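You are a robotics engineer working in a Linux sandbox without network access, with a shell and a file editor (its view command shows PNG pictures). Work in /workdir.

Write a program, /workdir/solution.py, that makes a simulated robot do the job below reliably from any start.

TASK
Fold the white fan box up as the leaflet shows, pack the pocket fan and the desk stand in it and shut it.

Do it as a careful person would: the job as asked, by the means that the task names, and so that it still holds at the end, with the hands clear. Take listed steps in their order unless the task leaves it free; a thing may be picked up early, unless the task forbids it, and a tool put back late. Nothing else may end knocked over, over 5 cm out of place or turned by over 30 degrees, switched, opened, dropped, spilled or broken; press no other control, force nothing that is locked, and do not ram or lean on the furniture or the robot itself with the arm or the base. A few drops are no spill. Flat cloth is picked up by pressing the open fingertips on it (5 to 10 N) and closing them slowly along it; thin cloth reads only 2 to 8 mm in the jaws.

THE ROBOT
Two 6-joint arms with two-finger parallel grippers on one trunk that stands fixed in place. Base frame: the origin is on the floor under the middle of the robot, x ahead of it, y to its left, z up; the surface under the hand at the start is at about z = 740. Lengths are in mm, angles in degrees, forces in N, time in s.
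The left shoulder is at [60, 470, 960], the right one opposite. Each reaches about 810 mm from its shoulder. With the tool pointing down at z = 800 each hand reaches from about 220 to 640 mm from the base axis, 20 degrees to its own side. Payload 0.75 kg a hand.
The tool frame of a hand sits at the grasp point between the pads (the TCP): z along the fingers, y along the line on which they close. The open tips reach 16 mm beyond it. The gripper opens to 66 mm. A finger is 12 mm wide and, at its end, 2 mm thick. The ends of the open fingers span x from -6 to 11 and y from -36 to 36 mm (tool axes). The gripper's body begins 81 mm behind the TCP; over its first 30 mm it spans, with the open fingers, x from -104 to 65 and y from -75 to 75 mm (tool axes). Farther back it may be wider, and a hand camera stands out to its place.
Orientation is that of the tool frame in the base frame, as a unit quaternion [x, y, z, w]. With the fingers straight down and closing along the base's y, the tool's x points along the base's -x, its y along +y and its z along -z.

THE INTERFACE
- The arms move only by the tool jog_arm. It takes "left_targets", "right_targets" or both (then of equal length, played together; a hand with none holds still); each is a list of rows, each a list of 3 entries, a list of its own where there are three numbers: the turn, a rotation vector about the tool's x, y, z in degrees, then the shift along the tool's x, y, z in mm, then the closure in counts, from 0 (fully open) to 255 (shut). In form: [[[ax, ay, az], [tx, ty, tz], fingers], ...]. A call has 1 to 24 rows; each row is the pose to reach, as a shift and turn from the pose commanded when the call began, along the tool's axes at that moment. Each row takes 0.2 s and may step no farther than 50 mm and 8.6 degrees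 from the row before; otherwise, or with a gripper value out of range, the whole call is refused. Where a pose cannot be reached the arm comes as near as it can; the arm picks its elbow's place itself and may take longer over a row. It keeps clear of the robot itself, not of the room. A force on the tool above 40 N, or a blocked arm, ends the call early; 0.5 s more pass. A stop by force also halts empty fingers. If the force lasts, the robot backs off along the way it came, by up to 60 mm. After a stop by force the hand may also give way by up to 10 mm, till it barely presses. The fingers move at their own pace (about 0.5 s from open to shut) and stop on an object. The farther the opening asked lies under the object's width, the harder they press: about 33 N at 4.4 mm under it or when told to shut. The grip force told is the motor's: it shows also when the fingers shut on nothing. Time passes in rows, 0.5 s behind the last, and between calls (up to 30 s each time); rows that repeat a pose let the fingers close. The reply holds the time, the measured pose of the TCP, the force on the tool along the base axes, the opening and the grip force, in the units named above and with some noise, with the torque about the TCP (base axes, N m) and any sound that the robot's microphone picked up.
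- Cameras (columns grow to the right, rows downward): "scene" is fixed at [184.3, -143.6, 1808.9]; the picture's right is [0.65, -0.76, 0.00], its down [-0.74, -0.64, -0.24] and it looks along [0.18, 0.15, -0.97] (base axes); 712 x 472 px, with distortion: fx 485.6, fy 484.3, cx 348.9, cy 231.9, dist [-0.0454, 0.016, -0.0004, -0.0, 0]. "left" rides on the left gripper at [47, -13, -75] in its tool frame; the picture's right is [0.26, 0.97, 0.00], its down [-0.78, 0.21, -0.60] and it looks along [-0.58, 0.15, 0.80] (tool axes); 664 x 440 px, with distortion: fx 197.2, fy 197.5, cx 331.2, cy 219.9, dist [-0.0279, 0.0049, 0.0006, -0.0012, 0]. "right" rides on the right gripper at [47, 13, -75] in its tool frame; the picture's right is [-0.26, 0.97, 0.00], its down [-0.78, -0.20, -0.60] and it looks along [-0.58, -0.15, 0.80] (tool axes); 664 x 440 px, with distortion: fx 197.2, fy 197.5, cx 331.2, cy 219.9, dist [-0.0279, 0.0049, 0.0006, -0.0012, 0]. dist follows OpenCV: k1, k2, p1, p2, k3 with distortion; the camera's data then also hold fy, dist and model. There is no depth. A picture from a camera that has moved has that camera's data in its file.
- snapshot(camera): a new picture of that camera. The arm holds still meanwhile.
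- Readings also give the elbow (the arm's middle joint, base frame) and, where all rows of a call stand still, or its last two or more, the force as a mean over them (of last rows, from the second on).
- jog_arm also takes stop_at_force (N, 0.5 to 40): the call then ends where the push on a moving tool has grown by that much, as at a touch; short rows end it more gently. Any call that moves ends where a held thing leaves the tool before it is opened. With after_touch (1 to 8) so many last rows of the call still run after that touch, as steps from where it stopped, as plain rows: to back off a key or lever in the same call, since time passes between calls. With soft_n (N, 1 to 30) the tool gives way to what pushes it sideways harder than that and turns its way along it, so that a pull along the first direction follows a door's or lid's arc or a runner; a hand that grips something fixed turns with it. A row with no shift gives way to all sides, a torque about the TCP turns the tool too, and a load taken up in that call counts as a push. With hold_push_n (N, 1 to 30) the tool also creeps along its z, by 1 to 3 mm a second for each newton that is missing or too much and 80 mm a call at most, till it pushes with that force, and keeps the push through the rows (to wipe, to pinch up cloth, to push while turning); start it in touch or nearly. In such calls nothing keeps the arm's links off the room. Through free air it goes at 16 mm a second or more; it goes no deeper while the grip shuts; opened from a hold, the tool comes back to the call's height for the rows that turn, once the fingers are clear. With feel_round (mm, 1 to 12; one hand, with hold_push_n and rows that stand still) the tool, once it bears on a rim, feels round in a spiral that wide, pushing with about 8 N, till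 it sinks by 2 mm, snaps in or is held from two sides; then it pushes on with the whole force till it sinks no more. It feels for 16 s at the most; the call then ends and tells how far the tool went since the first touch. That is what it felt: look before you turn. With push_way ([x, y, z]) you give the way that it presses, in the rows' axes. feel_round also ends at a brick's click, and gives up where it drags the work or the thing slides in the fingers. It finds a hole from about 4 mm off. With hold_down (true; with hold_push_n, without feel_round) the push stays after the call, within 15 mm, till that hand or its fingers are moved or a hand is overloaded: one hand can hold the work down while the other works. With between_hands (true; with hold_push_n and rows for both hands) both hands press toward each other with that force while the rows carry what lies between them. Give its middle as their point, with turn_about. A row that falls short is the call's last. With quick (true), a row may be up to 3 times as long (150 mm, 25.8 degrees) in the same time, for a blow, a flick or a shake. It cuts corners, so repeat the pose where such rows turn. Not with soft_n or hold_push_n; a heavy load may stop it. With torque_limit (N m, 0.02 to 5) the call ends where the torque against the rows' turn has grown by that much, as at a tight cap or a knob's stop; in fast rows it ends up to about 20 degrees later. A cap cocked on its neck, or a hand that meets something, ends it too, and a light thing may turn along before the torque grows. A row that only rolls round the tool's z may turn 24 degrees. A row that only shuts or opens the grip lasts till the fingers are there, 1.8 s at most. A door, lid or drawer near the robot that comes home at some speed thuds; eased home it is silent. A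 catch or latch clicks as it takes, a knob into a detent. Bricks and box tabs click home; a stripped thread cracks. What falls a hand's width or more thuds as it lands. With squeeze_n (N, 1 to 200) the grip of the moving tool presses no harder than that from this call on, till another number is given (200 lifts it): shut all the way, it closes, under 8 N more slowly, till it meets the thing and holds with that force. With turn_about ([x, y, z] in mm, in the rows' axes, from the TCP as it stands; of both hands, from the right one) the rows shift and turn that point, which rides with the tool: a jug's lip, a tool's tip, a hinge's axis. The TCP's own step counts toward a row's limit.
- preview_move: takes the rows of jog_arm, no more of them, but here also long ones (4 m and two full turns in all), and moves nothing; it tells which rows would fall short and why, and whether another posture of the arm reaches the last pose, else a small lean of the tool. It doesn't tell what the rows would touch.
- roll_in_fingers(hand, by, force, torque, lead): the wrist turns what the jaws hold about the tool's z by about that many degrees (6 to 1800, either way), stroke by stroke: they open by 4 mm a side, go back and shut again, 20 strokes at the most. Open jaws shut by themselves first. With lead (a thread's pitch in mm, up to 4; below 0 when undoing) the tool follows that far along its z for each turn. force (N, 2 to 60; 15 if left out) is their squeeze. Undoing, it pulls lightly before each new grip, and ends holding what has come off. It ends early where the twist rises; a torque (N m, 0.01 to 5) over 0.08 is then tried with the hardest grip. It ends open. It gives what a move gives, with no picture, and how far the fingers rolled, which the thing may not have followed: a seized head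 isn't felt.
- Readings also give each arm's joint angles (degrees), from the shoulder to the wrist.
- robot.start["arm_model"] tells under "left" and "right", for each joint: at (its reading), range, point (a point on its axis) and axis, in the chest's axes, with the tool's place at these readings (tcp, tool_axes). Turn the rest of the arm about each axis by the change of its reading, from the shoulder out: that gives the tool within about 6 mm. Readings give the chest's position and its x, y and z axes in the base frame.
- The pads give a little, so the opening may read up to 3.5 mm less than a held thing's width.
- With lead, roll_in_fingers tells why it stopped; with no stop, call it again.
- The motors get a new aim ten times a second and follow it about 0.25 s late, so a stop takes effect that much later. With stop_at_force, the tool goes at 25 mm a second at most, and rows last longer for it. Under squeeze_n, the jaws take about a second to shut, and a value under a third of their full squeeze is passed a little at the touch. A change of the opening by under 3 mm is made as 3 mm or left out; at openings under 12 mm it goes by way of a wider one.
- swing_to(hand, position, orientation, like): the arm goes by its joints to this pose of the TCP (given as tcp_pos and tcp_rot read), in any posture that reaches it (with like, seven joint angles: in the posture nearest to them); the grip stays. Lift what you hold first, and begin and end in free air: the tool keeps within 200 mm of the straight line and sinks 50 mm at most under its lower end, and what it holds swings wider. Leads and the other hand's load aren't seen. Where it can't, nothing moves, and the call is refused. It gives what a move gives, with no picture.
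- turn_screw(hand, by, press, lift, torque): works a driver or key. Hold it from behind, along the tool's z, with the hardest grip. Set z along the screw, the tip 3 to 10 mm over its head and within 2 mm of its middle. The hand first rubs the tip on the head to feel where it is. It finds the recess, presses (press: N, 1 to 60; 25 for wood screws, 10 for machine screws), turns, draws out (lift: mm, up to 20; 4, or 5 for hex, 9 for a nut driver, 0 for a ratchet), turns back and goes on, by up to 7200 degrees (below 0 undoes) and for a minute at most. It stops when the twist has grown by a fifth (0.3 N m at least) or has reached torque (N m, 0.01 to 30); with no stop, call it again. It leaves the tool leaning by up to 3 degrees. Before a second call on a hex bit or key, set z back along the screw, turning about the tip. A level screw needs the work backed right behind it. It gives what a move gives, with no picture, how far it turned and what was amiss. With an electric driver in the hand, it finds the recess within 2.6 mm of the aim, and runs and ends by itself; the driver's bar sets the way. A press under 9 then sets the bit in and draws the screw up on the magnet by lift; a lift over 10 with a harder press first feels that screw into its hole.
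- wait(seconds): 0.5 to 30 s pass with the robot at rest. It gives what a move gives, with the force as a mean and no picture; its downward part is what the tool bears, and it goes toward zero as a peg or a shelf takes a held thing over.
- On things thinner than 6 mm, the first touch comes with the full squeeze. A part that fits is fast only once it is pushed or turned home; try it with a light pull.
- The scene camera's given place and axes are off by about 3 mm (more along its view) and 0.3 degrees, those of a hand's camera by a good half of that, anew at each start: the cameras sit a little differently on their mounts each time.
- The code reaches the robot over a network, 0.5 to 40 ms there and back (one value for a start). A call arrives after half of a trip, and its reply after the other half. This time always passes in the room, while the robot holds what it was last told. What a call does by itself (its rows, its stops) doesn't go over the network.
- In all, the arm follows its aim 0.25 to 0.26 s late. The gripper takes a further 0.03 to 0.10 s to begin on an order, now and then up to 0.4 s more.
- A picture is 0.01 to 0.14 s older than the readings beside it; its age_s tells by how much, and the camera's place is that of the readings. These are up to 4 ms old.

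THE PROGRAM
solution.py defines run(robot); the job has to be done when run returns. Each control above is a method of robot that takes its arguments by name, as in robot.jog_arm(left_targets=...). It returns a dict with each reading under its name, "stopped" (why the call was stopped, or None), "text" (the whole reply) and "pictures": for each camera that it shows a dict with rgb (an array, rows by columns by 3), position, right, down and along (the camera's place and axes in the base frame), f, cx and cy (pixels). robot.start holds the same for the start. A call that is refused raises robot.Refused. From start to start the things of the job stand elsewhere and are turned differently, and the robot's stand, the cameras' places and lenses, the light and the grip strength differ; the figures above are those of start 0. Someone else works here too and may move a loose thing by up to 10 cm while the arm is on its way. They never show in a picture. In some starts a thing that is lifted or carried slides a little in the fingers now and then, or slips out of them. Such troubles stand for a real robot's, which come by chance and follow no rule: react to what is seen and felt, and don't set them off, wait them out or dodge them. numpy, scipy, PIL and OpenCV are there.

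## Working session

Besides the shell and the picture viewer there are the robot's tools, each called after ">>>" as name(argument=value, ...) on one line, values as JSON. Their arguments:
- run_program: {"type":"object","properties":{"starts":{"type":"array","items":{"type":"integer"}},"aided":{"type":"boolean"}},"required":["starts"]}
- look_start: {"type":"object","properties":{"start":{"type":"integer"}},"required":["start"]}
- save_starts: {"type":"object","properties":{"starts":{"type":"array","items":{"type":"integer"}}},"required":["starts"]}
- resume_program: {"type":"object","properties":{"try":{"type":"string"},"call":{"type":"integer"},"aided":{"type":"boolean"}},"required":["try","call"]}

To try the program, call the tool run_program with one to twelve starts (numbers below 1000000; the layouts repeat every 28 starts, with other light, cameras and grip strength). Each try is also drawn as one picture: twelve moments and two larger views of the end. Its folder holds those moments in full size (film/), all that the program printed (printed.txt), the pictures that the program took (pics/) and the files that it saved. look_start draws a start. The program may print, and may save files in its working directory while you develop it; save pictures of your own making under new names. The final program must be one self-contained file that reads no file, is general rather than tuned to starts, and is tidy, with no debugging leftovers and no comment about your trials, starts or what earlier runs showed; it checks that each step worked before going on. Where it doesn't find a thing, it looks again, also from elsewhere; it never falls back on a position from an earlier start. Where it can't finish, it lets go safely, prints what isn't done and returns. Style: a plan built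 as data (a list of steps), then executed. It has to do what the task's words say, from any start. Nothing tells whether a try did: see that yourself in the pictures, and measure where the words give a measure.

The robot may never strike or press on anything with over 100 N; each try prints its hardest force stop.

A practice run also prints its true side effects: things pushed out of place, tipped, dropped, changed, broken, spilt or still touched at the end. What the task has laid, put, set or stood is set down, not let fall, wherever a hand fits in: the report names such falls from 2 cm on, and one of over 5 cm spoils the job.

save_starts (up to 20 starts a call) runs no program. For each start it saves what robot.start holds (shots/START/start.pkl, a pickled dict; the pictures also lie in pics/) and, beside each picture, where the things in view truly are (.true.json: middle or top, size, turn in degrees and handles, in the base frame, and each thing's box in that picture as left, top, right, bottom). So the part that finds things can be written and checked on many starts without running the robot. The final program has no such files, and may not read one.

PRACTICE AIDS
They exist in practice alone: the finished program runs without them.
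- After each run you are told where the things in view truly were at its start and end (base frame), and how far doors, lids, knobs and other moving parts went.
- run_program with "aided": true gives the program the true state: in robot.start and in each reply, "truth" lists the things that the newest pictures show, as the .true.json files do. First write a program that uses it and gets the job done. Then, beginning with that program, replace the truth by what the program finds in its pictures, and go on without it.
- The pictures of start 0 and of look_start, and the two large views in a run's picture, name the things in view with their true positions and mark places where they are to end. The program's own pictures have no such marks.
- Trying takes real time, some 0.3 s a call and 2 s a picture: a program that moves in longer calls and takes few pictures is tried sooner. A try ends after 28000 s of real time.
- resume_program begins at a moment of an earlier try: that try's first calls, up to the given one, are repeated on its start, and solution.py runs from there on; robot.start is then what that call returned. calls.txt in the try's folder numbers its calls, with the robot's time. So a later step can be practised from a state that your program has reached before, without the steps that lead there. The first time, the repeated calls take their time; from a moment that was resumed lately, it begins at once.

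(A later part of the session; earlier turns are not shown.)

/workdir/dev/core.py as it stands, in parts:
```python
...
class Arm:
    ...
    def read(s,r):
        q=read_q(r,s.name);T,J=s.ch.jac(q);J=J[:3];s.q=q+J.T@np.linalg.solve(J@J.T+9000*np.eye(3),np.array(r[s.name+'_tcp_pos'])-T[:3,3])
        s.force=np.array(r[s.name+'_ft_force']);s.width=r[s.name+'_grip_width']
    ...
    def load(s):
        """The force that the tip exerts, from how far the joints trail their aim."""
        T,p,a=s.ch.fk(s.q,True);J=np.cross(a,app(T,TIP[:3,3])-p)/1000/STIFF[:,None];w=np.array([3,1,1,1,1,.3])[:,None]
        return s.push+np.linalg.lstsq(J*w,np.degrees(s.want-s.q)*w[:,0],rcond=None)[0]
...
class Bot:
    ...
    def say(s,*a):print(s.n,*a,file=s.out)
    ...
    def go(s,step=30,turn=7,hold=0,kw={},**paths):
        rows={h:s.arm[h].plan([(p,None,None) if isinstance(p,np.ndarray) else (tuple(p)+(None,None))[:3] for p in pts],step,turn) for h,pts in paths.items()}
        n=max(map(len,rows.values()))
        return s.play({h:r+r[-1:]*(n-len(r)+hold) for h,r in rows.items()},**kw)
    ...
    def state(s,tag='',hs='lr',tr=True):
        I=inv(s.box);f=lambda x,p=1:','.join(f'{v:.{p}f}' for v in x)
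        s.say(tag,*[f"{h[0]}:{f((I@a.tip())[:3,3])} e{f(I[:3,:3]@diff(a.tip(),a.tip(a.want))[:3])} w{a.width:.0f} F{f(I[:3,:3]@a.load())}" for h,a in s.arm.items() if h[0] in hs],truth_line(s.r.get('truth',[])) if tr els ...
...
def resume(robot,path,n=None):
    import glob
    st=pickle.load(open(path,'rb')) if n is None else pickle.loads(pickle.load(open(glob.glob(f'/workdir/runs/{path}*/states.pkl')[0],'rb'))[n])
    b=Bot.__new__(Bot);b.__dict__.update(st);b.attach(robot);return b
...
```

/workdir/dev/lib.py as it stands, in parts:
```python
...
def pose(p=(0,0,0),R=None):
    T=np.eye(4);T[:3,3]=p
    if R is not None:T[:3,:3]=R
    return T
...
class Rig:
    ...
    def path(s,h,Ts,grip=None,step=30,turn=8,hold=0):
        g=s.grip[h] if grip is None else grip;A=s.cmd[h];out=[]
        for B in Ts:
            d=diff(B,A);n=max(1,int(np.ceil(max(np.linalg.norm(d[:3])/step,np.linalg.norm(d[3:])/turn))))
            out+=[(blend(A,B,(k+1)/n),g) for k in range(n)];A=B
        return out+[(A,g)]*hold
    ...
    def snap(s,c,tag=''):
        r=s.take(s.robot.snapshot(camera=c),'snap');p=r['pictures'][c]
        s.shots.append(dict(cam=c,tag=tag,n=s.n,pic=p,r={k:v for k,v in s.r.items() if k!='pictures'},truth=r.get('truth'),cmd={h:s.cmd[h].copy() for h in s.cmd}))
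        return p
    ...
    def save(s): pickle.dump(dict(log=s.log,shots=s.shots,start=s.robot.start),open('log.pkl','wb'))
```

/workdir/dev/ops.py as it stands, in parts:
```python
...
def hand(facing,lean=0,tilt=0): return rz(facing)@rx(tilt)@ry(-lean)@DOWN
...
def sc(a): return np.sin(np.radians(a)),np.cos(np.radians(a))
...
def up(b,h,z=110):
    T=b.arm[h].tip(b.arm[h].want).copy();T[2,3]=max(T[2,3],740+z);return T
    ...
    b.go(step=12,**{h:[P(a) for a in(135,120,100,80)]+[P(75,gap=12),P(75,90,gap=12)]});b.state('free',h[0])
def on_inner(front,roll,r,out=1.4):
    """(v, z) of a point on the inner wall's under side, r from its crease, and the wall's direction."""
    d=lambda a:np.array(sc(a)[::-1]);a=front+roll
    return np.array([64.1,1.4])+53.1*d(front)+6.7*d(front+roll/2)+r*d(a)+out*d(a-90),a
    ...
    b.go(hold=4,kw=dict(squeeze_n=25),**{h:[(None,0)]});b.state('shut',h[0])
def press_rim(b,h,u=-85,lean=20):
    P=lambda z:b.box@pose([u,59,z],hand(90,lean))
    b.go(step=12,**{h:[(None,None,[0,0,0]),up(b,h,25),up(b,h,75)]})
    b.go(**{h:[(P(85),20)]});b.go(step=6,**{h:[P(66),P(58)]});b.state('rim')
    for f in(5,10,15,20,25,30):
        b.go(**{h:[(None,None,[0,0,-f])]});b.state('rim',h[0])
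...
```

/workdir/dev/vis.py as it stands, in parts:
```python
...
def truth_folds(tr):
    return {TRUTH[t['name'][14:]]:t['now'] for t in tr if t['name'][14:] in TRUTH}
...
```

>>> resume_program(try="043_start21", call=276, aided=true)

```text
start 21: the program ran to its end; ended at 502 s after 30 calls; force stops 3, the hardest at 43 N; side effects: none; picture: runs/044_start21/film.png
truly, at the start (base frame, mm): white fan box middle [393.0, 94.0, 741.0], turned -178.0 degrees; pocket fan middle [329.0, 394.0, 751.0], turned 43.0 degrees; white fan box inside top [393.0, 93.0, 743.0], turned -178.0 degrees; desk stand middle [471.0, -259.0, 748.0], turned -125.0 degrees; white fan box inner wall middle [388.0, 244.0, 741.0], turned to -0.0 degrees (shut 90.0, open 0.0); white fan box wall top middle [389.0, 215.0, 741.0], turned to -0.0 degrees (shut 90.0, open 0.0); white fan box front wall middle [390.0, 185.0, 741.0], turned to -0.0 degrees (shut 90.0, open 0.0); white fan box left front ear middle [543.0, 189.0, 741.0], turned to -0.0 degrees (shut 90.0, open 0.0); white fan box right back ear middle [243.0, -1.0, 741.0], turned to 0.0 degrees (shut 90.0, open 0.0); white fan box right lid wing middle [258.0, -90.0, 741.0], turned to 0.0 degrees (shut 90.0, open 0.0); white fan box back wall middle [396.0, 4.0, 741.0], turned to -0.0 degrees (shut 90.0, open 0.0); white fan box right side middle [240.0, 89.0, 741.0], turned to 0.0 degrees (shut 90.0, open 0.0); white fan box lid middle [399.0, -82.0, 741.0], turned to -0.0 degrees (shut 90.0, open 0.0); white fan box left side middle [546.0, 99.0, 741.0], turned to 0.0 degrees (shut 90.0, open 0.0); white fan box lid flap middle [402.0, -163.0, 741.0], turned to -0.0 degrees (shut 90.0,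 open 0.0); white fan box right front ear middle [237.0, 179.0, 741.0], turned to -0.0 degrees (shut 90.0, open 0.0)
truly, at the end (base frame, mm): white fan box middle [400.0, 9.0, 742.0], turned 172.0 degrees; pocket fan middle [329.0, 394.0, 751.0], turned 43.0 degrees; white fan box inside top [399.0, 7.0, 743.0], turned 172.0 degrees; desk stand middle [511.0, -281.0, 748.0], turned -124.0 degrees; white fan box wall top middle [408.0, 69.0, 796.0], turned to 70.1 degrees (shut 90.0, open 0.0); white fan box inner wall middle [407.0, 64.0, 771.0], turned to 105.6 degrees (shut 90.0, open 0.0); white fan box front wall middle [408.0, 72.0, 768.0], turned to 89.6 degrees (shut 90.0, open 0.0); white fan box left side middle [525.0, -8.0, 768.0], turned to 89.9 degrees (shut 90.0, open 0.0); white fan box left back ear middle [488.0, -67.0, 768.0], turned to 84.8 degrees (shut 90.0, open 0.0); white fan box lid middle [376.0, -166.0, 741.0], turned to 0.1 degrees (shut 90.0, open 0.0); white fan box back wall middle [388.0, -81.0, 742.0], turned to -0.1 degrees (shut 90.0, open 0.0); white fan box lid flap middle [366.0, -247.0, 742.0], turned to 0.0 degrees (shut 90.0, open 0.0); white fan box right back ear middle [294.0, -40.0, 769.0], turned to 86.7 degrees (shut 90.0, open 0.0); white fan box left lid wing middle [516.0, -188.0, 742.0], turned to 0.0 degrees (shut 90.0, open 0.0); white fan box right side middle [274.0, 25.0, 768.0], turned to 88.6 degrees (shut 90.0, open 0.0); white fan box right lid wing middle [236.0, -151.0, 742.0], turned to 0.0 degrees (shut 90.0, open 0.0)
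truly, parts that move: white fan box inner wall turns from 90 (shut) to 0 (open) degrees: -0 at the start, -0 to 108.1 on the way, 105.6 at the end; white fan box wall top turns from 90 (shut) to 0 (open) degrees: -0 at the start, -0 to 70.8 on the way, 70.1 at the end; white fan box front wall turns from 90 (shut) to 0 (open) degrees: -0 at the start, -0 to 89.8 on the way, 89.6 at the end; white fan box left front ear turns from 90 (shut) to 0 (open) degrees: -0 at the start, -0 to -0 on the way, -0 at the end; white fan box right back ear turns from 90 (shut) to 0 (open) degrees: 0 at the start, 0 to 86.8 on the way, 86.7 at the end; white fan box right lid wing turns from 90 (shut) to 0 (open) degrees: 0 at the start, 0 to 0 on the way, 0 at the end; white fan box back wall turns from 90 (shut) to 0 (open) degrees: -0 at the start, -0.3 to -0 on the way, -0.1 at the end; white fan box right side turns from 90 (shut) to 0 (open) degrees: 0 at the start, 0 to 88.7 on the way, 88.6 at the end
```

```bash
cd /workdir; dev/o 2 -4 | cut -c1-200
```

```text
runs/044_start21
282 rim l:0.8,55.4,57.9 e0.8,0.4,-0.1 w20 F-1.2,0.8,0.9 | 400,9,742 y-8 front=90 inner=107 Fbe=85 Fs=90 Nbe=87 Ns=89 rim=70
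283 rim l:0.9,55.5,57.0 e0.9,0.5,-1.0 w20 F-2.5,1.9,-5.6 | 400,9,742 y-8
283 70.3 107.1 [5.8, -7.3, 15.6]
284 rim l:0.8,55.5,56.9 e0.8,0.5,-1.1 w20 F-2.0,1.5,-13.9 | 400,9,742 y-8
284 70.4 106.9 [-3.5, 4.5, 20.5]
285 rim l:0.8,55.5,56.8 e0.8,0.5,-1.2 w20 F-2.1,1.5,-21.8 | 400,9,742 y-8
285 70.6 106.7 [-0.3, 0.6, 30.4]
286 rim l:0.9,55.6,56.7 e0.9,0.6,-1.3 w20 F-2.2,1.5,-27.7 | 400,9,742 y-8
286 70.8 106.5 [5.2, -7.8, 37.0]
287 >> stopped in row 2 (left hand): the force on the tool passed its limit at 43 N (the readings are from after the stop); the commanded pose is now the measured one
287 rim l:0.8,55.7,57.2 e0.0,0.0,0.0 w20 F0.0,0.0,0.0 | 400,9,741 y-8
287 70.4 106.8 [-1.3, 1.7, 3.2]
288 rim l:1.0,55.5,57.2 e0.1,-0.2,0.0 w20 F-0.2,0.2,0.1 | 400,8,741 y-8
291 up l:0.2,55.8,106.0 e-0.6,0.1,-4.0 w20 F-2.5,2.3,4.1 | 399,9,742 y-8
297 rim l:64.6,56.9,58.8 e-0.4,-0.1,0.8 w20 F-0.0,0.2,-0.3 | 399,9,742 y-8
298 rim l:64.4,57.0,56.9 e-0.6,0.0,-1.1 w20 F-0.9,1.0,-6.7 | 399,9,742 y-8
298 70.3 106.2 [-4.5, 5.1, 13.8]
299 rim l:64.5,57.0,56.7 e-0.5,0.0,-1.3 w20 F-1.2,1.1,-14.5 | 399,9,741 y-8 inner=106
299 70.6 105.8 [2.9, -3.5, 23.0]
300 rim l:64.5,56.9,56.6 e-0.5,-0.1,-1.4 w20 F-2.2,2.0,-21.7 | 399,9,741 y-8
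300 70.8 105.5 [1.3, -2.5, 30.0]
301 >> stopped in row 4 (left hand): the force on the tool passed its limit at 40 N (the readings are from after the stop); the commanded pose is now the measured one
301 rim l:64.4,57.2,57.0 e0.0,0.0,0.0 w20 F0.0,0.0,0.0 | 399,9,741 y-8
301 70.4 105.8 [-1.4, 2.5, 2.6]
302 >> stopped in row 4 (left hand): the force on the tool passed its limit at 41 N (the readings are from after the stop); the commanded pose is now the measured one
302 rim l:64.6,57.1,57.1 e0.0,0.0,0.0 w20 F0.0,0.0,0.0 | 399,9,742 y-8
302 70.4 105.8 [-0.2, 0.6, 2.3]
303 rim l:64.5,57.1,57.2 e-0.1,-0.0,0.1 w20 F0.2,-0.1,-0.1 | 400,9,742 y-8
306 up l:63.8,58.1,105.4 e-0.7,1.0,-4.6 w20 F-1.4,0.9,3.3 | 400,9,742 y-8
```

```bash
cd /workdir
cat > solution.py <<'E'
import sys; sys.path.insert(0,'/workdir/dev')
from ops import *
def run(robot):
    b=resume(robot,'041',253)
    try: exp(b)
    finally: b.save()
def exp(b):
    h='left'
    def st(s):f=truth_folds(b.r['truth']);b.state(s,'l',0);b.say('   ',f.get('front'),f.get('rim'),f.get('inner'),b.r['left_grip_width'],b.r['left_gripper_force'])
    for sq in(16,10,7):
        b.go(kw=dict(squeeze_n=sq),hold=6,left=[(None,0)]);st(f'sq{sq}')
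    for f in(8,16,24):
        b.go(hold=3,left=[(None,None,[0,0,-f])]);st(f'f{f}')
    b.go(left=[(None,None,[0,0,0])])
    for sq in(5,3):
        b.go(kw=dict(squeeze_n=sq),hold=6,left=[(None,0)]);st(f'sq{sq}')
    b.go(hold=3,left=[(None,40)]);st('open')
    b.go(left=[up(b,'left')]);st('up');b.snap('left')
E
```

```text
(no output)
```

>>> resume_program(try="041_start21", call=253, aided=true)

```text
start 21: the program ran to its end; ended at 455 s after 12 calls; force stops 0; side effects: none; picture: runs/045_start21/film.png
truly, at the start (base frame, mm): white fan box middle [393.0, 94.0, 741.0], turned -178.0 degrees; pocket fan middle [329.0, 394.0, 751.0], turned 43.0 degrees; white fan box inside top [393.0, 93.0, 743.0], turned -178.0 degrees; desk stand middle [471.0, -259.0, 748.0], turned -125.0 degrees; white fan box inner wall middle [388.0, 244.0, 741.0], turned to -0.0 degrees (shut 90.0, open 0.0); white fan box wall top middle [389.0, 215.0, 741.0], turned to -0.0 degrees (shut 90.0, open 0.0); white fan box front wall middle [390.0, 185.0, 741.0], turned to -0.0 degrees (shut 90.0, open 0.0); white fan box left front ear middle [543.0, 189.0, 741.0], turned to -0.0 degrees (shut 90.0, open 0.0); white fan box right back ear middle [243.0, -1.0, 741.0], turned to 0.0 degrees (shut 90.0, open 0.0); white fan box right lid wing middle [258.0, -90.0, 741.0], turned to 0.0 degrees (shut 90.0, open 0.0); white fan box back wall middle [396.0, 4.0, 741.0], turned to -0.0 degrees (shut 90.0, open 0.0); white fan box right side middle [240.0, 89.0, 741.0], turned to 0.0 degrees (shut 90.0, open 0.0); white fan box lid middle [399.0, -82.0, 741.0], turned to -0.0 degrees (shut 90.0, open 0.0); white fan box left side middle [546.0, 99.0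, 741.0], turned to 0.0 degrees (shut 90.0, open 0.0); white fan box lid flap middle [402.0, -163.0, 741.0], turned to -0.0 degrees (shut 90.0, open 0.0); white fan box right front ear middle [237.0, 179.0, 741.0], turned to -0.0 degrees (shut 90.0, open 0.0)
truly, at the end (base frame, mm): white fan box middle [400.0, 10.0, 742.0], turned 172.0 degrees; pocket fan middle [329.0, 394.0, 751.0], turned 43.0 degrees; white fan box inside top [399.0, 8.0, 743.0], turned 172.0 degrees; desk stand middle [511.0, -281.0, 748.0], turned -124.0 degrees; white fan box right back ear middle [294.0, -39.0, 769.0], turned to 87.0 degrees (shut 90.0, open 0.0); white fan box inner wall middle [407.0, 67.0, 770.0], turned to 98.7 degrees (shut 90.0, open 0.0); white fan box wall top middle [408.0, 70.0, 795.0], turned to 80.4 degrees (shut 90.0, open 0.0); white fan box front wall middle [408.0, 74.0, 768.0], turned to 89.5 degrees (shut 90.0, open 0.0); white fan box right side middle [274.0, 27.0, 768.0], turned to 88.7 degrees (shut 90.0, open 0.0); white fan box back wall middle [388.0, -80.0, 742.0], turned to -0.1 degrees (shut 90.0, open 0.0); white fan box left side middle [525.0, -7.0, 768.0], turned to 89.9 degrees (shut 90.0, open 0.0); white fan box left back ear middle [488.0, -66.0, 768.0], turned to 84.7 degrees (shut 90.0, open 0.0); white fan box lid middle [376.0, -165.0, 742.0], turned to 0.1 degrees (shut 90.0, open 0.0); white fan box right lid wing middle [236.0, -149.0, 742.0], turned to 0.2 degrees (shut 90.0, open 0.0); white fan box left lid wing middle [516.0, -187.0, 742.0], turned to 0.0 degrees (shut 90.0, open 0.0); white fan box lid flap middle [366.0, -245.0, 742.0], turned to 0.0 degrees (shut 90.0, open 0.0)
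truly, parts that move: white fan box inner wall turns from 90 (shut) to 0 (open) degrees: -0 at the start, -0 to 109.5 on the way, 98.7 at the end; white fan box wall top turns from 90 (shut) to 0 (open) degrees: -0 at the start, -0 to 97.4 on the way, 80.4 at the end; white fan box front wall turns from 90 (shut) to 0 (open) degrees: -0 at the start, -0 to 90.6 on the way, 89.5 at the end; white fan box left front ear turns from 90 (shut) to 0 (open) degrees: -0 at the start, -0 to -0 on the way, -0 at the end; white fan box right back ear turns from 90 (shut) to 0 (open) degrees: 0 at the start, 0 to 87.2 on the way, 87 at the end; white fan box right lid wing turns from 90 (shut) to 0 (open) degrees: 0 at the start, 0 to 0.2 on the way, 0.2 at the end; white fan box back wall turns from 90 (shut) to 0 (open) degrees: -0 at the start, -0.3 to 2.5 on the way, -0.1 at the end; white fan box right side turns from 90 (shut) to 0 (open) degrees: 0 at the start, 0 to 90 on the way, 88.7 at the end
```

```bash
cd /workdir; dev/o 2 -4 | cut -c1-200
```

```text
runs/045_start21
254 sq16 l:50.2,53.3,15.7 e1.0,1.6,-0.0 w8 F-2.0,0.4,1.3 
254     89.9 70.7 109.4 8.5 17.3
255 sq10 l:49.9,53.1,15.9 e0.7,1.4,0.1 w9 F-1.5,0.1,1.0 
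255     89.9 71.1 109.0 8.7 10.6
256 sq7 l:49.8,53.1,15.7 e0.6,1.4,-0.1 w9 F-1.8,0.4,1.3 
256     89.9 71.3 108.7 8.8 7.0
257 f8 l:48.5,54.0,15.6 e-0.7,2.3,-0.2 w9 F1.0,-1.9,-8.7 
257     89.9 72.6 107.5 8.8 7.3
258 f16 l:48.3,54.0,14.8 e-0.9,2.2,-1.0 w9 F0.2,-1.2,-15.5 
258     89.7 80.0 100.3 9.0 7.8
259 >> heard: click, click
259 f24 l:43.2,56.9,5.2 e-6.0,5.1,-10.5 w9 F0.2,-0.6,-17.4 
259     89.6 80.8 99.6 9.0 7.7
261 sq5 l:46.5,55.7,10.9 e-2.8,4.0,-4.9 w9 F2.6,-3.1,0.9 
261     89.6 80.8 99.6 9.0 7.7
262 sq3 l:46.9,55.7,11.4 e-2.4,3.9,-4.4 w9 F2.4,-3.1,0.7 
262     89.6 80.8 99.6 9.2 4.1
263 open l:47.5,54.5,12.4 e-1.7,2.8,-3.4 w40 F1.5,-2.3,0.8 
263     89.5 80.4 98.7 40.1 0.1
264 up l:50.4,53.3,105.8 e1.1,1.6,-4.2 w40 F-2.6,1.0,3.6 
264     89.5 80.4 98.7 40.1 0.0
```

```bash
cd /workdir
python3 - <<'E'
s=open('dev/ops.py').read()
a=s.index("def on_inner");e=s.index("def press_rim")
s=s[:a]+'''def on_inner(front,rim,inner,r,out=1.4):
    """(v, z) of a point on the inner wall's under side, r from its crease, and the wall's direction."""
    d=lambda a:np.array(sc(a)[::-1]);a=front+rim+inner
    return np.array([64.1,1.4])+53.1*d(front)+6.7*d(front+rim)+r*d(a)+out*d(a-90),a
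def roll_front(b,h,u=45,depth=14,lean=5,peak=115):
    R=hand(0,lean);L=51.6
    def P(v,z,w=None,f=(0,0)):return (b.box@pose([u,v+w/2,z],R),w,b.box[:3,:3]@[0,*f])
    def at(front,rim,inner,r=L-depth,w=20,f=None):
        p,a=on_inner(front,rim,inner,L);s,c=sc(a)
        if a<71:d=min(L-r,(p[1]-2.5)/.95);p=p-d*np.array([.33,.95])+[2,0]
        else:p=on_inner(front,rim,inner,r)[0]+[np.interp(a,[160,200],[2,0]),0]
        return P(*p,w,f or(-min(11,5.5/s),min(0,6*c)))
    b.go(**{h:[P(190,80,20),P(190,20,20)]});b.go(step=6,**{h:[P(190,3,20)]});b.state('f0',h[0])
    b.go(step=6,**{h:[P(176,3,20),at(0,0,12,f=(-3,0))]+[at(0,4,i) for i in(18,26,34,42,50)]});b.state('a1',h[0])
    b.go(step=8,hold=3,**{h:[at(0,6,i) for i in np.linspace(60,peak,6)]});b.state('a2',h[0])
    b.go(step=10,**{h:[at(0,0,i,f=(0,0)) for i in(100,80,62)]+[P(160,36,20),P(150,22,20)]});b.state('a3',h[0])
    b.go(step=6,**{h:[at(0,0,72,22,f=(0,0)),at(0,8,92,22,f=(-6,0))]+[at(a,8,92,22,f=tuple(rz(a)[:2,:2]@[-7,3])) for a in(10,20,30)]});b.state('b1',h[0])
    b.go(step=8,**{h:[at(a,8,92,22,w=20+.7*(a-30),f=tuple(rz(a)[:2,:2]@[-7,2])) for a in(40,50,60,70,80,92)]});b.state('b2',h[0])
    for v,z,f in((33,52,(-5,-6)),(28,44,(-3,-6)),(28,32,(0,-6))):
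        b.go(step=4,**{h:[P(v,z,66,f)]});b.state('p',h[0])
def close_front(b,h):
    b.go(hold=7,kw=dict(squeeze_n=28),**{h:[(None,0)]});b.state('shut',h[0])
    b.go(hold=6,kw=dict(squeeze_n=8),**{h:[(None,0,[0,0,0])]});b.state('light',h[0])
    for f in(12,18,24,30):
        r=b.go(hold=3,**{h:[(None,None,[0,0,-f])]});b.state(f'f{f}',h[0])
        if 'click' in r['text']:break
    b.go(**{h:[(None,None,[0,0,0])]});b.go(hold=3,kw=dict(squeeze_n=200),**{h:[(None,40)]});b.go(**{h:[up(b,h)]});b.state('up',h[0])
'''+s[e:]
open('dev/ops.py','w').write(s)
E
cat > solution.py <<'E'
import sys; sys.path.insert(0,'/workdir/dev')
from ops import *
def run(robot):
    b=resume(robot,'042',227)
    try: exp(b)
    finally: b.save()
def exp(b):
    b.go(left=[b.box@pose([45,190,110],hand(0))])
    roll_front(b,'left');close_front(b,'left')
    b.snap('left')
E
```

```text
(no output)
```

>>> resume_program(try="042_start21", call=227, aided=true)

```text
start 21: the program ran to its end; ended at 433 s after 21 calls; force stops 0; side effects: fan box is still touched; picture: runs/046_start21/film.png
truly, at the start (base frame, mm): white fan box middle [393.0, 94.0, 741.0], turned -178.0 degrees; pocket fan middle [329.0, 394.0, 751.0], turned 43.0 degrees; white fan box inside top [393.0, 93.0, 743.0], turned -178.0 degrees; desk stand middle [471.0, -259.0, 748.0], turned -125.0 degrees; white fan box inner wall middle [388.0, 244.0, 741.0], turned to -0.0 degrees (shut 90.0, open 0.0); white fan box wall top middle [389.0, 215.0, 741.0], turned to -0.0 degrees (shut 90.0, open 0.0); white fan box front wall middle [390.0, 185.0, 741.0], turned to -0.0 degrees (shut 90.0, open 0.0); white fan box left front ear middle [543.0, 189.0, 741.0], turned to -0.0 degrees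 (shut 90.0, open 0.0); white fan box right back ear middle [243.0, -1.0, 741.0], turned to 0.0 degrees (shut 90.0, open 0.0); white fan box right lid wing middle [258.0, -90.0, 741.0], turned to 0.0 degrees (shut 90.0, open 0.0); white fan box back wall middle [396.0, 4.0, 741.0], turned to -0.0 degrees (shut 90.0, open 0.0); white fan box right side middle [240.0, 89.0, 741.0], turned to 0.0 degrees (shut 90.0, open 0.0); white fan box lid middle [399.0, -82.0, 741.0], turned to -0.0 degrees (shut 90.0, open 0.0); white fan box left side middle [546.0, 99.0, 741.0], turned to 0.0 degrees (shut 90.0, open 0.0); white fan box lid flap middle [402.0, -163.0, 741.0], turned to -0.0 degrees (shut 90.0, open 0.0); white fan box right front ear middle [237.0, 179.0, 741.0], turned to -0.0 degrees (shut 90.0, open 0.0)
truly, at the end (base frame, mm): white fan box middle [396.0, 8.0, 741.0], turned 168.0 degrees; pocket fan middle [329.0, 394.0, 751.0], turned 43.0 degrees; white fan box inside top [396.0, 6.0, 743.0], turned 168.0 degrees; desk stand middle [511.0, -281.0, 748.0], turned -124.0 degrees; white fan box right back ear middle [287.0, -33.0, 769.0], turned to 86.2 degrees (shut 90.0, open 0.0); white fan box back wall middle [377.0, -81.0, 742.0], turned to 0.0 degrees (shut 90.0, open 0.0); white fan box right side middle [272.0, 35.0, 768.0], turned to 88.1 degrees (shut 90.0, open 0.0); white fan box right front ear middle [314.0, 90.0, 769.0], turned to 86.1 degrees (shut 90.0, open 0.0); white fan box front wall middle [416.0, 96.0, 742.0], turned to 0.0 degrees (shut 90.0, open 0.0); white fan box left front ear middle [504.0, 49.0, 767.0], turned to 85.3 degrees (shut 90.0, open 0.0); white fan box inner wall middle [426.0, 144.0, 762.0], turned to 53.0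 degrees (shut 90.0, open 0.0); white fan box wall top middle [422.0, 126.0, 742.0], turned to -0.3 degrees (shut 90.0, open 0.0); white fan box left back ear middle [477.0, -75.0, 767.0], turned to 85.0 degrees (shut 90.0, open 0.0); white fan box left side middle [519.0, -19.0, 768.0], turned to 91.3 degrees (shut 90.0, open 0.0); white fan box lid middle [359.0, -165.0, 742.0], turned to -0.0 degrees (shut 90.0, open 0.0); white fan box right lid wing middle [220.0, -137.0, 742.0], turned to 0.0 degrees (shut 90.0, open 0.0)
truly, parts that move: white fan box inner wall turns from 90 (shut) to 0 (open) degrees: -0 at the start, -0 to 103.4 on the way, 53 at the end; white fan box wall top turns from 90 (shut) to 0 (open) degrees: -0 at the start, -0.7 to 10.5 on the way, -0.3 at the end; white fan box front wall turns from 90 (shut) to 0 (open) degrees: -0 at the start, -0.1 to 9.7 on the way, 0 at the end; white fan box left front ear turns from 90 (shut) to 0 (open) degrees: -0 at the start, -0 to 85.4 on the way, 85.3 at the end; white fan box right back ear turns from 90 (shut) to 0 (open) degrees: 0 at the start, 0 to 87.2 on the way, 86.2 at the end; white fan box right lid wing turns from 90 (shut) to 0 (open) degrees: 0 at the start, 0 to 0 on the way, 0 at the end; white fan box back wall turns from 90 (shut) to 0 (open) degrees: -0 at the start, -0 to -0 on the way, 0 at the end; white fan box right side turns from 90 (shut) to 0 (open) degrees: 0 at the start, 0 to 91.9 on the way, 88.1 at the end
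```

```bash
cd /workdir; dev/o | cut -c1-200
```

```text
runs/046_start21
230 f0 l:44.0,201.7,1.0 e-1.0,1.7,-2.0 w20 F-0.2,-0.7,1.6 | 389,14,741 y-7 inner=11 Fbe=85 Ffe=85 Fs=92 Nbe=86 Nfe=86 Ns=88
231 a1 l:50.0,179.3,28.1 e5.0,16.6,-1.4 w18 F-1.7,-18.1,-0.3 | 390,13,741 y-8 front=3 inner=24 rim=10
232 a2 l:50.2,119.9,38.2 e5.2,2.2,3.2 w20 F-3.4,-7.8,-3.6 | 391,12,741 y-9 front=-0 inner=103
233 a3 l:48.1,178.9,22.1 e3.1,18.9,0.1 w18 F5.3,-14.4,-7.1 | 392,12,741 y-9 inner=37 rim=-1
234 b1 l:50.6,114.8,56.1 e5.6,0.5,6.2 w20 F-3.3,-8.7,-3.4 | 396,7,741 y-12 front=10 inner=91 rim=7
235 b2 l:41.0,74.2,47.9 e-4.0,2.8,-9.9 w64 F-1.1,-0.8,0.2 | 396,7,741 y-12 front=0 inner=53 rim=-0
236 p l:40.1,62.3,46.5 e-4.9,-3.7,-5.5 w64 F-0.1,-1.6,-1.6 | 396,7,741 y-12
237 p l:40.6,61.7,37.3 e-4.4,0.7,-6.7 w64 F0.7,-2.7,-1.9 | 396,7,741 y-12
238 p l:41.9,64.1,24.5 e-3.1,3.1,-7.5 w64 F0.3,-0.7,-1.5 | 396,7,741 y-12
239 shut l:41.3,65.5,21.3 e-3.7,4.5,-10.7 w0 F-0.4,-0.2,0.9 | 396,7,741 y-12
240 light l:42.0,65.0,21.4 e-3.0,4.0,-10.6 w0 F-1.8,0.9,7.8 | 396,7,741 y-12
241 f12 l:37.4,68.8,12.6 e-7.6,7.8,-19.4 w0 F-0.3,-0.4,0.5 | 396,7,741 y-12
242 f18 l:33.8,71.7,4.3 e-11.2,10.7,-27.7 w0 F-1.8,0.8,1.6 | 396,7,741 y-12
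243 f24 l:32.8,72.6,2.2 e-12.1,11.5,-29.8 w0 F-1.7,0.7,-3.1 | 396,7,741 y-12
244 f30 l:32.8,72.6,2.1 e-12.2,11.6,-29.9 w0 F-1.7,0.4,-8.9 | 396,8,741 y-12
247 up l:44.2,62.9,108.5 e-0.8,1.9,-1.5 w40 F0.5,-0.8,0.6 | 396,8,741 y-12
```

```bash
cd /workdir; python3 - <<'E'
s=open('dev/ops.py').read()
a=s.index("    b.go(step=6,**{h:[P(176,3,20),at(0,0,12");e=s.index("    b.go(step=8,**{h:[at(a,8,92,22,w=20")
s=s[:a]+'''    b.go(step=6,**{h:[P(176,3,20),at(0,0,12,f=(-3,0))]+[at(5,7,i,f=(-f,1)) for i,f in((12,12),(20,15),(28,14),(36,12),(44,10))]});b.state('a1',h[0])
    b.go(step=8,hold=3,**{h:[at(0,8,i) for i in np.linspace(60,peak,6)]});b.state('a2',h[0])
    b.go(step=10,**{h:[at(0,0,i,f=(0,0)) for i in(100,80,62)]+[P(185,38,20)]});b.state('a3',h[0])
    b.go(step=6,**{h:[P(185,4,20)]+[at(0,0,i,22,f=(0,0)) for i in(36,44,52,60,68)]+[at(4,6,80,22,f=(-8,2))]+[at(a,8,86,22,f=tuple(rz(a)[:2,:2]@[-9,5])) for a in(12,20,30)]});b.state('b1',h[0])
'''+s[e:]
s=s.replace("f or(-min(11,5.5/s),min(0,6*c))","f or(-min(11,7.5/s),min(0,8*c))").replace("peak=115):\n    R=hand(0,lean);L=51.6","peak=118):\n    R=hand(0,lean);L=51.6").replace("at(a,8,92,22,w=20+.7*(a-30),f=tuple(rz(a)[:2,:2]@[-7,2]))","at(a,8,86,22,w=20+.7*(a-30),f=tuple(rz(a)[:2,:2]@[-9,3]))")
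open('dev/ops.py','w').write(s)
E
```

```text
(no output)
```

>>> resume_program(try="042_start21", call=227, aided=true)

```text
start 21: the program ran to its end; ended at 439 s after 22 calls; force stops 0; side effects: fan box is still touched; picture: runs/047_start21/film.png
truly, at the start (base frame, mm): white fan box middle [393.0, 94.0, 741.0], turned -178.0 degrees; pocket fan middle [329.0, 394.0, 751.0], turned 43.0 degrees; white fan box inside top [393.0, 93.0, 743.0], turned -178.0 degrees; desk stand middle [471.0, -259.0, 748.0], turned -125.0 degrees; white fan box inner wall middle [388.0, 244.0, 741.0], turned to -0.0 degrees (shut 90.0, open 0.0); white fan box wall top middle [389.0, 215.0, 741.0], turned to -0.0 degrees (shut 90.0, open 0.0); white fan box front wall middle [390.0, 185.0, 741.0], turned to -0.0 degrees (shut 90.0, open 0.0); white fan box left front ear middle [543.0, 189.0, 741.0], turned to -0.0 degrees (shut 90.0, open 0.0); white fan box right back ear middle [243.0, -1.0, 741.0], turned to 0.0 degrees (shut 90.0, open 0.0); white fan box right lid wing middle [258.0, -90.0, 741.0], turned to 0.0 degrees (shut 90.0, open 0.0); white fan box back wall middle [396.0, 4.0, 741.0], turned to -0.0 degrees (shut 90.0, open 0.0); white fan box right side middle [240.0, 89.0, 741.0], turned to 0.0 degrees (shut 90.0, open 0.0); white fan box lid middle [399.0, -82.0, 741.0], turned to -0.0 degrees (shut 90.0, open 0.0); white fan box left side middle [546.0, 99.0, 741.0], turned to 0.0 degrees (shut 90.0, open 0.0); white fan box lid flap middle [402.0, -163.0, 741.0], turned to -0.0 degrees (shut 90.0, open 0.0); white fan box right front ear middle [237.0, 179.0, 741.0], turned to -0.0 degrees (shut 90.0, open 0.0)
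truly, at the end (base frame, mm): white fan box middle [391.0, 14.0, 741.0], turned 172.0 degrees; pocket fan middle [329.0, 394.0, 751.0], turned 43.0 degrees; white fan box inside top [391.0, 12.0, 743.0], turned 172.0 degrees; desk stand middle [511.0, -281.0, 748.0], turned -124.0 degrees; white fan box right back ear middle [285.0, -34.0, 769.0], turned to 86.2 degrees (shut 90.0, open 0.0); white fan box back wall middle [378.0, -76.0, 741.0], turned to 0.0 degrees (shut 90.0, open 0.0); white fan box right side middle [265.0, 32.0, 768.0], turned to 88.1 degrees (shut 90.0, open 0.0); white fan box right front ear middle [303.0, 90.0, 769.0], turned to 86.1 degrees (shut 90.0, open 0.0); white fan box left front ear middle [496.0, 62.0, 767.0], turned to 85.3 degrees (shut 90.0, open 0.0); white fan box front wall middle [404.0, 103.0, 741.0], turned to -0.0 degrees (shut 90.0, open 0.0); white fan box inner wall middle [411.0, 150.0, 764.0], turned to 58.0 degrees (shut 90.0, open 0.0); white fan box left back ear middle [478.0, -63.0, 767.0], turned to 85.0 degrees (shut 90.0, open 0.0); white fan box left side middle [516.0, -4.0, 768.0], turned to 91.3 degrees (shut 90.0, open 0.0); white fan box wall top middle [408.0, 133.0, 742.0], turned to 0.0 degrees (shut 90.0, open 0.0); white fan box lid middle [366.0, -161.0, 742.0], turned to -0.0 degrees (shut 90.0, open 0.0); white fan box right lid wing middle [225.0, -144.0, 742.0], turned to 0.0 degrees (shut 90.0, open 0.0)
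truly, parts that move: white fan box inner wall turns from 90 (shut) to 0 (open) degrees: -0 at the start, -0 to 114.9 on the way, 58 at the end; white fan box wall top turns from 90 (shut) to 0 (open) degrees: -0 at the start, -0.1 to 13.9 on the way, 0 at the end; white fan box front wall turns from 90 (shut) to 0 (open) degrees: -0 at the start, -0 to 11.3 on the way, -0 at the end; white fan box left front ear turns from 90 (shut) to 0 (open) degrees: -0 at the start, -0 to 85.3 on the way, 85.3 at the end; white fan box right back ear turns from 90 (shut) to 0 (open) degrees: 0 at the start, 0 to 86.2 on the way, 86.2 at the end; white fan box right lid wing turns from 90 (shut) to 0 (open) degrees: 0 at the start, 0 to 0 on the way, 0 at the end; white fan box back wall turns from 90 (shut) to 0 (open) degrees: -0 at the start, -0 to -0 on the way, 0 at the end; white fan box right side turns from 90 (shut) to 0 (open) degrees: 0 at the start, 0 to 88.2 on the way, 88.1 at the end
```

```bash
cd /workdir; dev/o | cut -c1-200
```

```text
runs/047_start21
230 f0 l:43.3,201.8,0.3 e-1.7,1.8,-2.7 w20 F-0.6,0.3,2.6 | 389,14,741 y-7 inner=11 Fbe=85 Ffe=85 Fs=92 Nbe=86 Nfe=86 Ns=88
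231 a1 l:50.8,169.9,39.0 e5.8,9.0,2.9 w18 F-1.7,-17.4,-1.7 | 391,13,741 y-8 front=4 inner=33 rim=14
232 a2 l:48.6,112.9,35.6 e3.6,-2.0,2.1 w20 F-5.3,-7.0,-2.4 | 391,13,741 y-8 front=-0 inner=115 rim=11
233 a3 l:45.8,196.1,37.9 e0.8,1.1,-0.1 w20 F-1.3,-0.6,0.9 | 391,13,741 y-8 inner=58 rim=1
235 b1 l:46.5,111.6,53.4 e1.5,-4.7,2.3 w19 F-4.7,-6.4,2.0 | 391,13,741 y-8 front=11 inner=103 rim=8
236 b2 l:38.8,73.3,49.3 e-6.2,1.8,-10.8 w63 F0.0,-1.5,-1.6 | 391,13,741 y-8 front=0 inner=58 rim=0
237 p l:39.7,61.0,46.5 e-5.3,-5.1,-5.5 w66 F-1.2,-0.1,-0.5 | 391,13,741 y-8
238 p l:41.8,59.9,36.6 e-3.2,-1.1,-7.4 w66 F-3.0,0.9,1.2 | 391,13,741 y-8
239 p l:40.7,63.9,22.5 e-4.3,2.9,-9.5 w66 F0.2,0.4,-0.1 | 391,13,741 y-8
240 shut l:41.0,65.8,19.3 e-4.0,4.7,-12.7 w0 F-1.4,0.9,2.8 | 391,13,741 y-8
241 light l:42.0,65.2,20.9 e-3.0,4.2,-11.1 w0 F-1.3,0.8,7.5 | 391,13,741 y-8
242 f12 l:38.7,66.6,15.2 e-6.3,5.6,-16.8 w0 F-1.2,1.0,-0.5 | 391,13,741 y-8
243 f18 l:35.1,69.6,5.7 e-9.8,8.6,-26.3 w0 F-2.2,1.8,0.8 | 391,13,741 y-8
244 f24 l:33.3,71.3,1.9 e-11.7,10.3,-30.1 w0 F-2.1,1.6,-2.7 | 391,13,741 y-8
245 f30 l:33.3,71.4,1.8 e-11.7,10.4,-30.2 w0 F-2.4,1.5,-8.3 | 391,14,741 y-8
248 up l:45.6,62.8,109.2 e0.6,1.8,-0.8 w40 F0.5,-1.3,0.0 | 391,14,741 y-8
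```

```bash
cd /workdir; python3 - <<'E'
s=open('dev/ops.py').read()
a=s.index("    b.go(step=6,**{h:[P(185,4,20)]");e=s.index("def close_front")
s=s[:a]+'''    turned=lambda a,f:tuple(rz(a)[:2,:2]@f)
    b.go(step=6,**{h:[P(185,4,20)]+[at(0,0,i,13,f=(0,0)) for i in(44,52,60,68)]+[at(2,4,84,13,f=(-10,0))]+[at(a,8,88,13,f=turned(a,[-13,4])) for a in(10,20,30)]});b.state('b1',h[0])
    b.go(step=8,**{h:[at(a,8,88,13,w=20+.7*(a-30),f=turned(a,[-12,3])) for a in(40,50,60,70,80,92)]});b.state('b2',h[0])
    for v,z,f in((38,55,(-8,-8)),(29,48,(-5,-6)),(28,40,(-3,-6)),(28,32,(0,-6))):
        b.go(step=4,**{h:[P(v,z,66,f)]});b.state('p',h[0])
'''+s[e:]
s=s.replace("b.state('shut',h[0])\n    b.go(hold=6","b.state('shut',h[0])\n    if b.arm[h].width<5:return\n    b.go(hold=6")
open('dev/ops.py','w').write(s)
E
```

```text
(no output)
```

>>> resume_program(try="042_start21", call=227, aided=true)

```text
start 21: the program ran to its end; ended at 427 s after 15 calls; force stops 0; side effects: fan box is still touched; picture: runs/048_start21/film.png
truly, at the start (base frame, mm): white fan box middle [393.0, 94.0, 741.0], turned -178.0 degrees; pocket fan middle [329.0, 394.0, 751.0], turned 43.0 degrees; white fan box inside top [393.0, 93.0, 743.0], turned -178.0 degrees; desk stand middle [471.0, -259.0, 748.0], turned -125.0 degrees; white fan box inner wall middle [388.0, 244.0, 741.0], turned to -0.0 degrees (shut 90.0, open 0.0); white fan box wall top middle [389.0, 215.0, 741.0], turned to -0.0 degrees (shut 90.0, open 0.0); white fan box front wall middle [390.0, 185.0, 741.0], turned to -0.0 degrees (shut 90.0, open 0.0); white fan box left front ear middle [543.0, 189.0, 741.0], turned to -0.0 degrees (shut 90.0, open 0.0); white fan box right back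 ear middle [243.0, -1.0, 741.0], turned to 0.0 degrees (shut 90.0, open 0.0); white fan box right lid wing middle [258.0, -90.0, 741.0], turned to 0.0 degrees (shut 90.0, open 0.0); white fan box back wall middle [396.0, 4.0, 741.0], turned to -0.0 degrees (shut 90.0, open 0.0); white fan box right side middle [240.0, 89.0, 741.0], turned to 0.0 degrees (shut 90.0, open 0.0); white fan box lid middle [399.0, -82.0, 741.0], turned to -0.0 degrees (shut 90.0, open 0.0); white fan box left side middle [546.0, 99.0, 741.0], turned to 0.0 degrees (shut 90.0, open 0.0); white fan box lid flap middle [402.0, -163.0, 741.0], turned to -0.0 degrees (shut 90.0, open 0.0); white fan box right front ear middle [237.0, 179.0, 741.0], turned to -0.0 degrees (shut 90.0, open 0.0)
truly, at the end (base frame, mm): white fan box middle [391.0, 13.0, 741.0], turned 172.0 degrees; pocket fan middle [329.0, 394.0, 751.0], turned 43.0 degrees; white fan box inside top [391.0, 12.0, 743.0], turned 172.0 degrees; desk stand middle [511.0, -281.0, 748.0], turned -124.0 degrees; white fan box front wall middle [404.0, 103.0, 745.0], turned to 6.9 degrees (shut 90.0, open 0.0); white fan box inner wall middle [409.0, 138.0, 775.0], turned to 77.2 degrees (shut 90.0, open 0.0); white fan box wall top middle [408.0, 132.0, 748.0], turned to 0.1 degrees (shut 90.0, open 0.0); white fan box right back ear middle [285.0, -35.0, 769.0], turned to 86.2 degrees (shut 90.0, open 0.0); white fan box back wall middle [378.0, -77.0, 741.0], turned to 0.0 degrees (shut 90.0, open 0.0); white fan box right side middle [265.0, 32.0, 768.0], turned to 88.1 degrees (shut 90.0, open 0.0); white fan box right front ear middle [303.0, 89.0, 769.0], turned to 86.1 degrees (shut 90.0, open 0.0); white fan box left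 side middle [516.0, -5.0, 768.0], turned to 90.6 degrees (shut 90.0, open 0.0); white fan box left back ear middle [478.0, -63.0, 768.0], turned to 85.0 degrees (shut 90.0, open 0.0); white fan box lid middle [365.0, -161.0, 742.0], turned to -0.0 degrees (shut 90.0, open 0.0); white fan box right lid wing middle [225.0, -144.0, 742.0], turned to 0.0 degrees (shut 90.0, open 0.0); white fan box left lid wing middle [505.0, -185.0, 742.0], turned to 0.0 degrees (shut 90.0, open 0.0)
truly, parts that move: white fan box inner wall turns from 90 (shut) to 0 (open) degrees: -0 at the start, -0 to 132.4 on the way, 77.2 at the end; white fan box wall top turns from 90 (shut) to 0 (open) degrees: -0 at the start, -0.1 to 14 on the way, 0.1 at the end; white fan box front wall turns from 90 (shut) to 0 (open) degrees: -0 at the start, -0 to 21.6 on the way, 6.9 at the end; white fan box left front ear turns from 90 (shut) to 0 (open) degrees: -0 at the start, -0 to 85.3 on the way, 85.3 at the end; white fan box right back ear turns from 90 (shut) to 0 (open) degrees: 0 at the start, 0 to 86.2 on the way, 86.2 at the end; white fan box right lid wing turns from 90 (shut) to 0 (open) degrees: 0 at the start, 0 to 0 on the way, 0 at the end; white fan box back wall turns from 90 (shut) to 0 (open) degrees: -0 at the start, -0 to -0 on the way, 0 at the end; white fan box right side turns from 90 (shut) to 0 (open) degrees: 0 at the start, 0 to 88.2 on the way, 88.1 at the end
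```

```bash
cd /workdir; dev/o | cut -c1-200
```

```text
runs/048_start21
230 f0 l:44.1,201.7,0.8 e-0.9,1.7,-2.2 w20 F-0.6,-0.5,2.2 | 389,14,741 y-7 inner=11 Fbe=85 Ffe=85 Fs=92 Nbe=86 Nfe=86 Ns=88
231 a1 l:50.7,169.8,39.2 e5.8,8.8,3.0 w18 F-1.8,-17.3,-1.7 | 391,13,741 y-8 front=4 inner=33 rim=14
232 a2 l:48.7,113.2,35.8 e3.7,-1.7,2.2 w20 F-5.1,-7.3,-2.7 | 391,13,741 y-8 front=-0 inner=114 rim=11
233 a3 l:45.7,195.1,38.3 e0.7,0.1,0.3 w20 F-0.6,-0.1,0.1 | 391,13,741 y-8 inner=58 rim=1
235 b1 l:48.3,122.3,41.2 e3.3,1.4,-2.2 w19 F-7.4,-11.6,3.3 | 391,13,741 y-8 front=22 inner=92 rim=7
236 b2 l:40.4,89.1,44.4 e-4.6,8.7,-16.3 w64 F-0.7,-5.0,-1.4 | 391,13,741 y-8 front=5 inner=87 rim=4
237 p l:40.0,71.2,46.2 e-5.0,0.2,-8.8 w64 F1.3,-8.0,-2.9 | 391,13,741 y-8 front=11 inner=104 rim=7
238 p l:40.6,65.4,41.5 e-4.4,3.4,-6.5 w64 F2.4,-7.7,-3.4 | 391,13,741 y-8 inner=114
239 p l:41.5,63.0,33.6 e-3.5,2.0,-6.4 w64 F1.7,-4.3,-3.1 | 391,13,741 y-8 front=6 inner=126
240 p l:42.5,63.3,27.1 e-2.4,2.3,-4.9 w64 F-0.2,0.1,-2.7 | 391,13,741 y-8 front=-0 inner=132
241 shut l:40.8,67.5,21.7 e-4.2,6.5,-10.3 w0 F1.3,-2.3,-0.7 | 391,13,741 y-8 front=7 inner=77 rim=0
```

```bash
cd /workdir; ulimit -v 2500000; python3 - <<'E'
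import sys; sys.path.insert(0,'dev')
from core import *
for run,ns in(('048',range(229,240)),('042',range(230,239)),('038',range(230,238))):
    L=pickle.load(open(f'runs/{run}_start21/log.pkl','rb'))['log']
    for l in L:
        if l['n'] in ns:
            r=l['r'];f=truth_folds(r['truth'])
            print(run,l['n'],rz(8)@np.array(r['left_ft_force']),'R',rz(8)@np.array(r['right_ft_force']),'ff',rz(8)@l['left']['push'],'dq',np.degrees(l['left']['want']-l['left']['q']).round(1),[f.get(k) for k in('front','rim','inner')])
E
```

```text
048 229 [ 1.4 -1.3  2.3] R [-4.4 -9.4 32.8] ff [0. 0. 0.] dq [-0.   0.  -0.2  0.1  0.3 -0.4] [0.0, -0.1, 11.1]
048 230 [-1.7  2.2  2.8] R [ -3.7 -10.1  32.4] ff [0. 0. 0.] dq [ 0.1 -0.2 -0.1 -0.   0.  -0.3] [0.0, -0.1, 11.1]
048 231 [-4.9 11.  -1. ] R [ -4.  -10.6  32.6] ff [  0.2 -10.    1. ] dq [ 1.5  0.4 -0.1 -0.9  0.1  1. ] [4.1, 14.0, 33.3]
048 232 [-3.5  6.2  5.2] R [-4.3 -9.5 34.3] ff [ 0.2 -9.3 -4.7] dq [ 0.4  0.1  0.2 -0.8  0.6 -0.2] [-0.0, 10.7, 114.4]
048 233 [ 9.9 -5.6 -3.2] R [-3.3 -8.7 32.9] ff [0. 0. 0.] dq [ 0.1 -0.   0.1 -0.1  0.  -0.1] [-0.0, 1.4, 58.4]
048 234 [-7.7  7.   3.3] R [-3.  -8.6 32.3] ff [  0.3 -13.3  -3. ] dq [ 4.7 -0.9 -7.1  0.6  8.1  3.1] [-0.0, 2.4, 77.3]
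048 235 [ 0.9  6.5 -6.1] R [-2.8 -9.6 32.6] ff [  0.3 -13.3  -3. ] dq [ 0.7 -0.2 -0.1 -1.   0.9 -0.2] [21.6, 6.8, 92.2]
048 236 [-10.1   9.7   2.5] R [-3.2 -6.9 31.4] ff [  0.1  -2.6 -12.1] dq [ 0.5 -1.3 -0.8 -0.3 -0.1 -0.1] [5.3, 4.1, 86.8]
048 237 [-10.7  11.1   1.7] R [-2.2 -8.7 32.6] ff [ 0.2 -8.  -8. ] dq [-0.1 -1.   0.2 -0.6 -0.5 -0.4] [11.2, 7.1, 104.1]
048 238 [-9.7  9.8  4.3] R [-3.7 -7.5 33.1] ff [ 0.1 -5.  -6. ] dq [ 0.2 -0.3 -0.7 -0.6 -0.1 -0.5] [10.5, 8.0, 114.3]
048 239 [-11.6  10.1   4.6] R [-3.3 -8.8 32.2] ff [ 0.1 -3.  -6. ] dq [ 0.  -0.6 -0.1 -0.3 -0.4 -0.6] [5.6, 8.1, 125.5]
042 230 [-1.   0.7  2. ] R [ -4.3 -10.2  33.3] ff [0. 0. 0.] dq [ 0.1 -0.1 -0.2  0.1  0.2 -0.2] [0.0, -0.1, 11.1]
042 231 [-3.7  5.5 -4. ] R [-3.8 -9.1 31.8] ff [ 0.1 -3.2  2. ] dq [ 1.   0.1 -0.3  0.2 -0.2  0.4] [13.2, 11.6, 24.0]
042 232 [-8.9  8.4  2.2] R [-4.2 -8.8 32.4] ff [ 0.1 -3.9 -0.8] dq [ 0.4  0.4 -0.1 -0.4  0.4 -0.1] [64.9, 15.9, 30.6]
042 233 [-8.4  9.   6.5] R [-3.  -9.3 32.8] ff [ 0.  -0.9 -3. ] dq [ 0.5 -0.   0.3 -0.2 -0.4  0.3] [90.5, 54.4, 33.9]
042 234 [-1.5  2.9  6.1] R [-4.1 -9.6 33.1] ff [ 0. -1. -6.] dq [ 0.4 -0.4  0.   0.1  0.1 -0.8] [90.3, 73.6, 33.6]
042 235 [ 2.3 -1.   7.2] R [-3.3 -8.8 32.1] ff [ 0. -1. -6.] dq [ 0.3 -0.3  0.3  0.1 -0.1 -0.7] [90.5, 78.3, 33.2]
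042 236 [ 3.5 -3.1  7.7] R [-3.8 -9.2 32.9] ff [ 0. -1. -6.] dq [ 0.3 -0.2  0.1  0.1  0.  -0.7] [90.5, 86.2, 33.0]
042 237 [-3.7  1.9  6.5] R [-2.9 -7.8 32.2] ff [ 0. -1. -6.] dq [-0.2 -0.2 -0.1 -0.   0.7 -0.4] [88.0, 95.0, 37.7]
042 238 [-6.5  5.8 10.2] R [-3.2 -8.3 32.2] ff [ 0. -1. -6.] dq [ 0.2 -0.3 -0.1  0.1 -0.4 -0.2] [89.1, 96.8, 62.7]
038 230 [ 0.8 -0.2  3. ] R [-1.2 -5.9 31.2] ff [0. 0. 0.] dq [ 0.1  0.2 -0.6  0.2  0.8  0. ] [0.0, 7.5, 0.6]
038 231 [-4.7  6.6 -4.7] R [-1.3 -6.2 30.8] ff [ 0.1 -3.2  2. ] dq [ 1.2 -0.1 -0.1  0.2 -0.3  0.9] [13.1, 20.1, 11.0]
038 232 [-9.3  9.4  1.5] R [-1.8 -6.2 30.1] ff [ 0.1 -3.9 -0.8] dq [ 0.6  0.2  0.3 -0.4  0.1  0.4] [61.4, 35.8, 11.6]
038 233 [-8.7  6.8  4.8] R [-1.3 -5.4 30.6] ff [ 0.  -0.9 -3. ] dq [ 0.2  0.1  0.1 -0.1  0.4 -0.1] [90.5, 71.5, 12.8]
038 234 [-7.3  8.2  4.8] R [-1.8 -7.2 31.2] ff [ 0.1 -2.  -6. ] dq [ 0.2 -0.4  0.5  0.1  0.1 -0.3] [90.5, 87.1, 12.7]
038 235 [ 3.2 -1.8  6.8] R [-2.  -6.  30.6] ff [ 0.1 -2.  -8. ] dq [ 0.3 -0.3  0.1 -0.   0.6 -0.5] [90.4, 94.5, 14.9]
038 236 [ 2.5 -0.6  8.9] R [-0.5 -6.1 29.2] ff [ 0.1 -2.  -9. ] dq [ 0.4 -0.3 -0.2 -0.   0.7 -0.6] [90.5, 96.5, 23.3]
038 237 [ 4.9 -3.5  9. ] R [-1.6 -6.1 29.5] ff [ 0.  0. -3.] dq [ 0.1 -0.   0.2  0.   0.4 -0.1] [90.5, 97.1, 30.2]
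```

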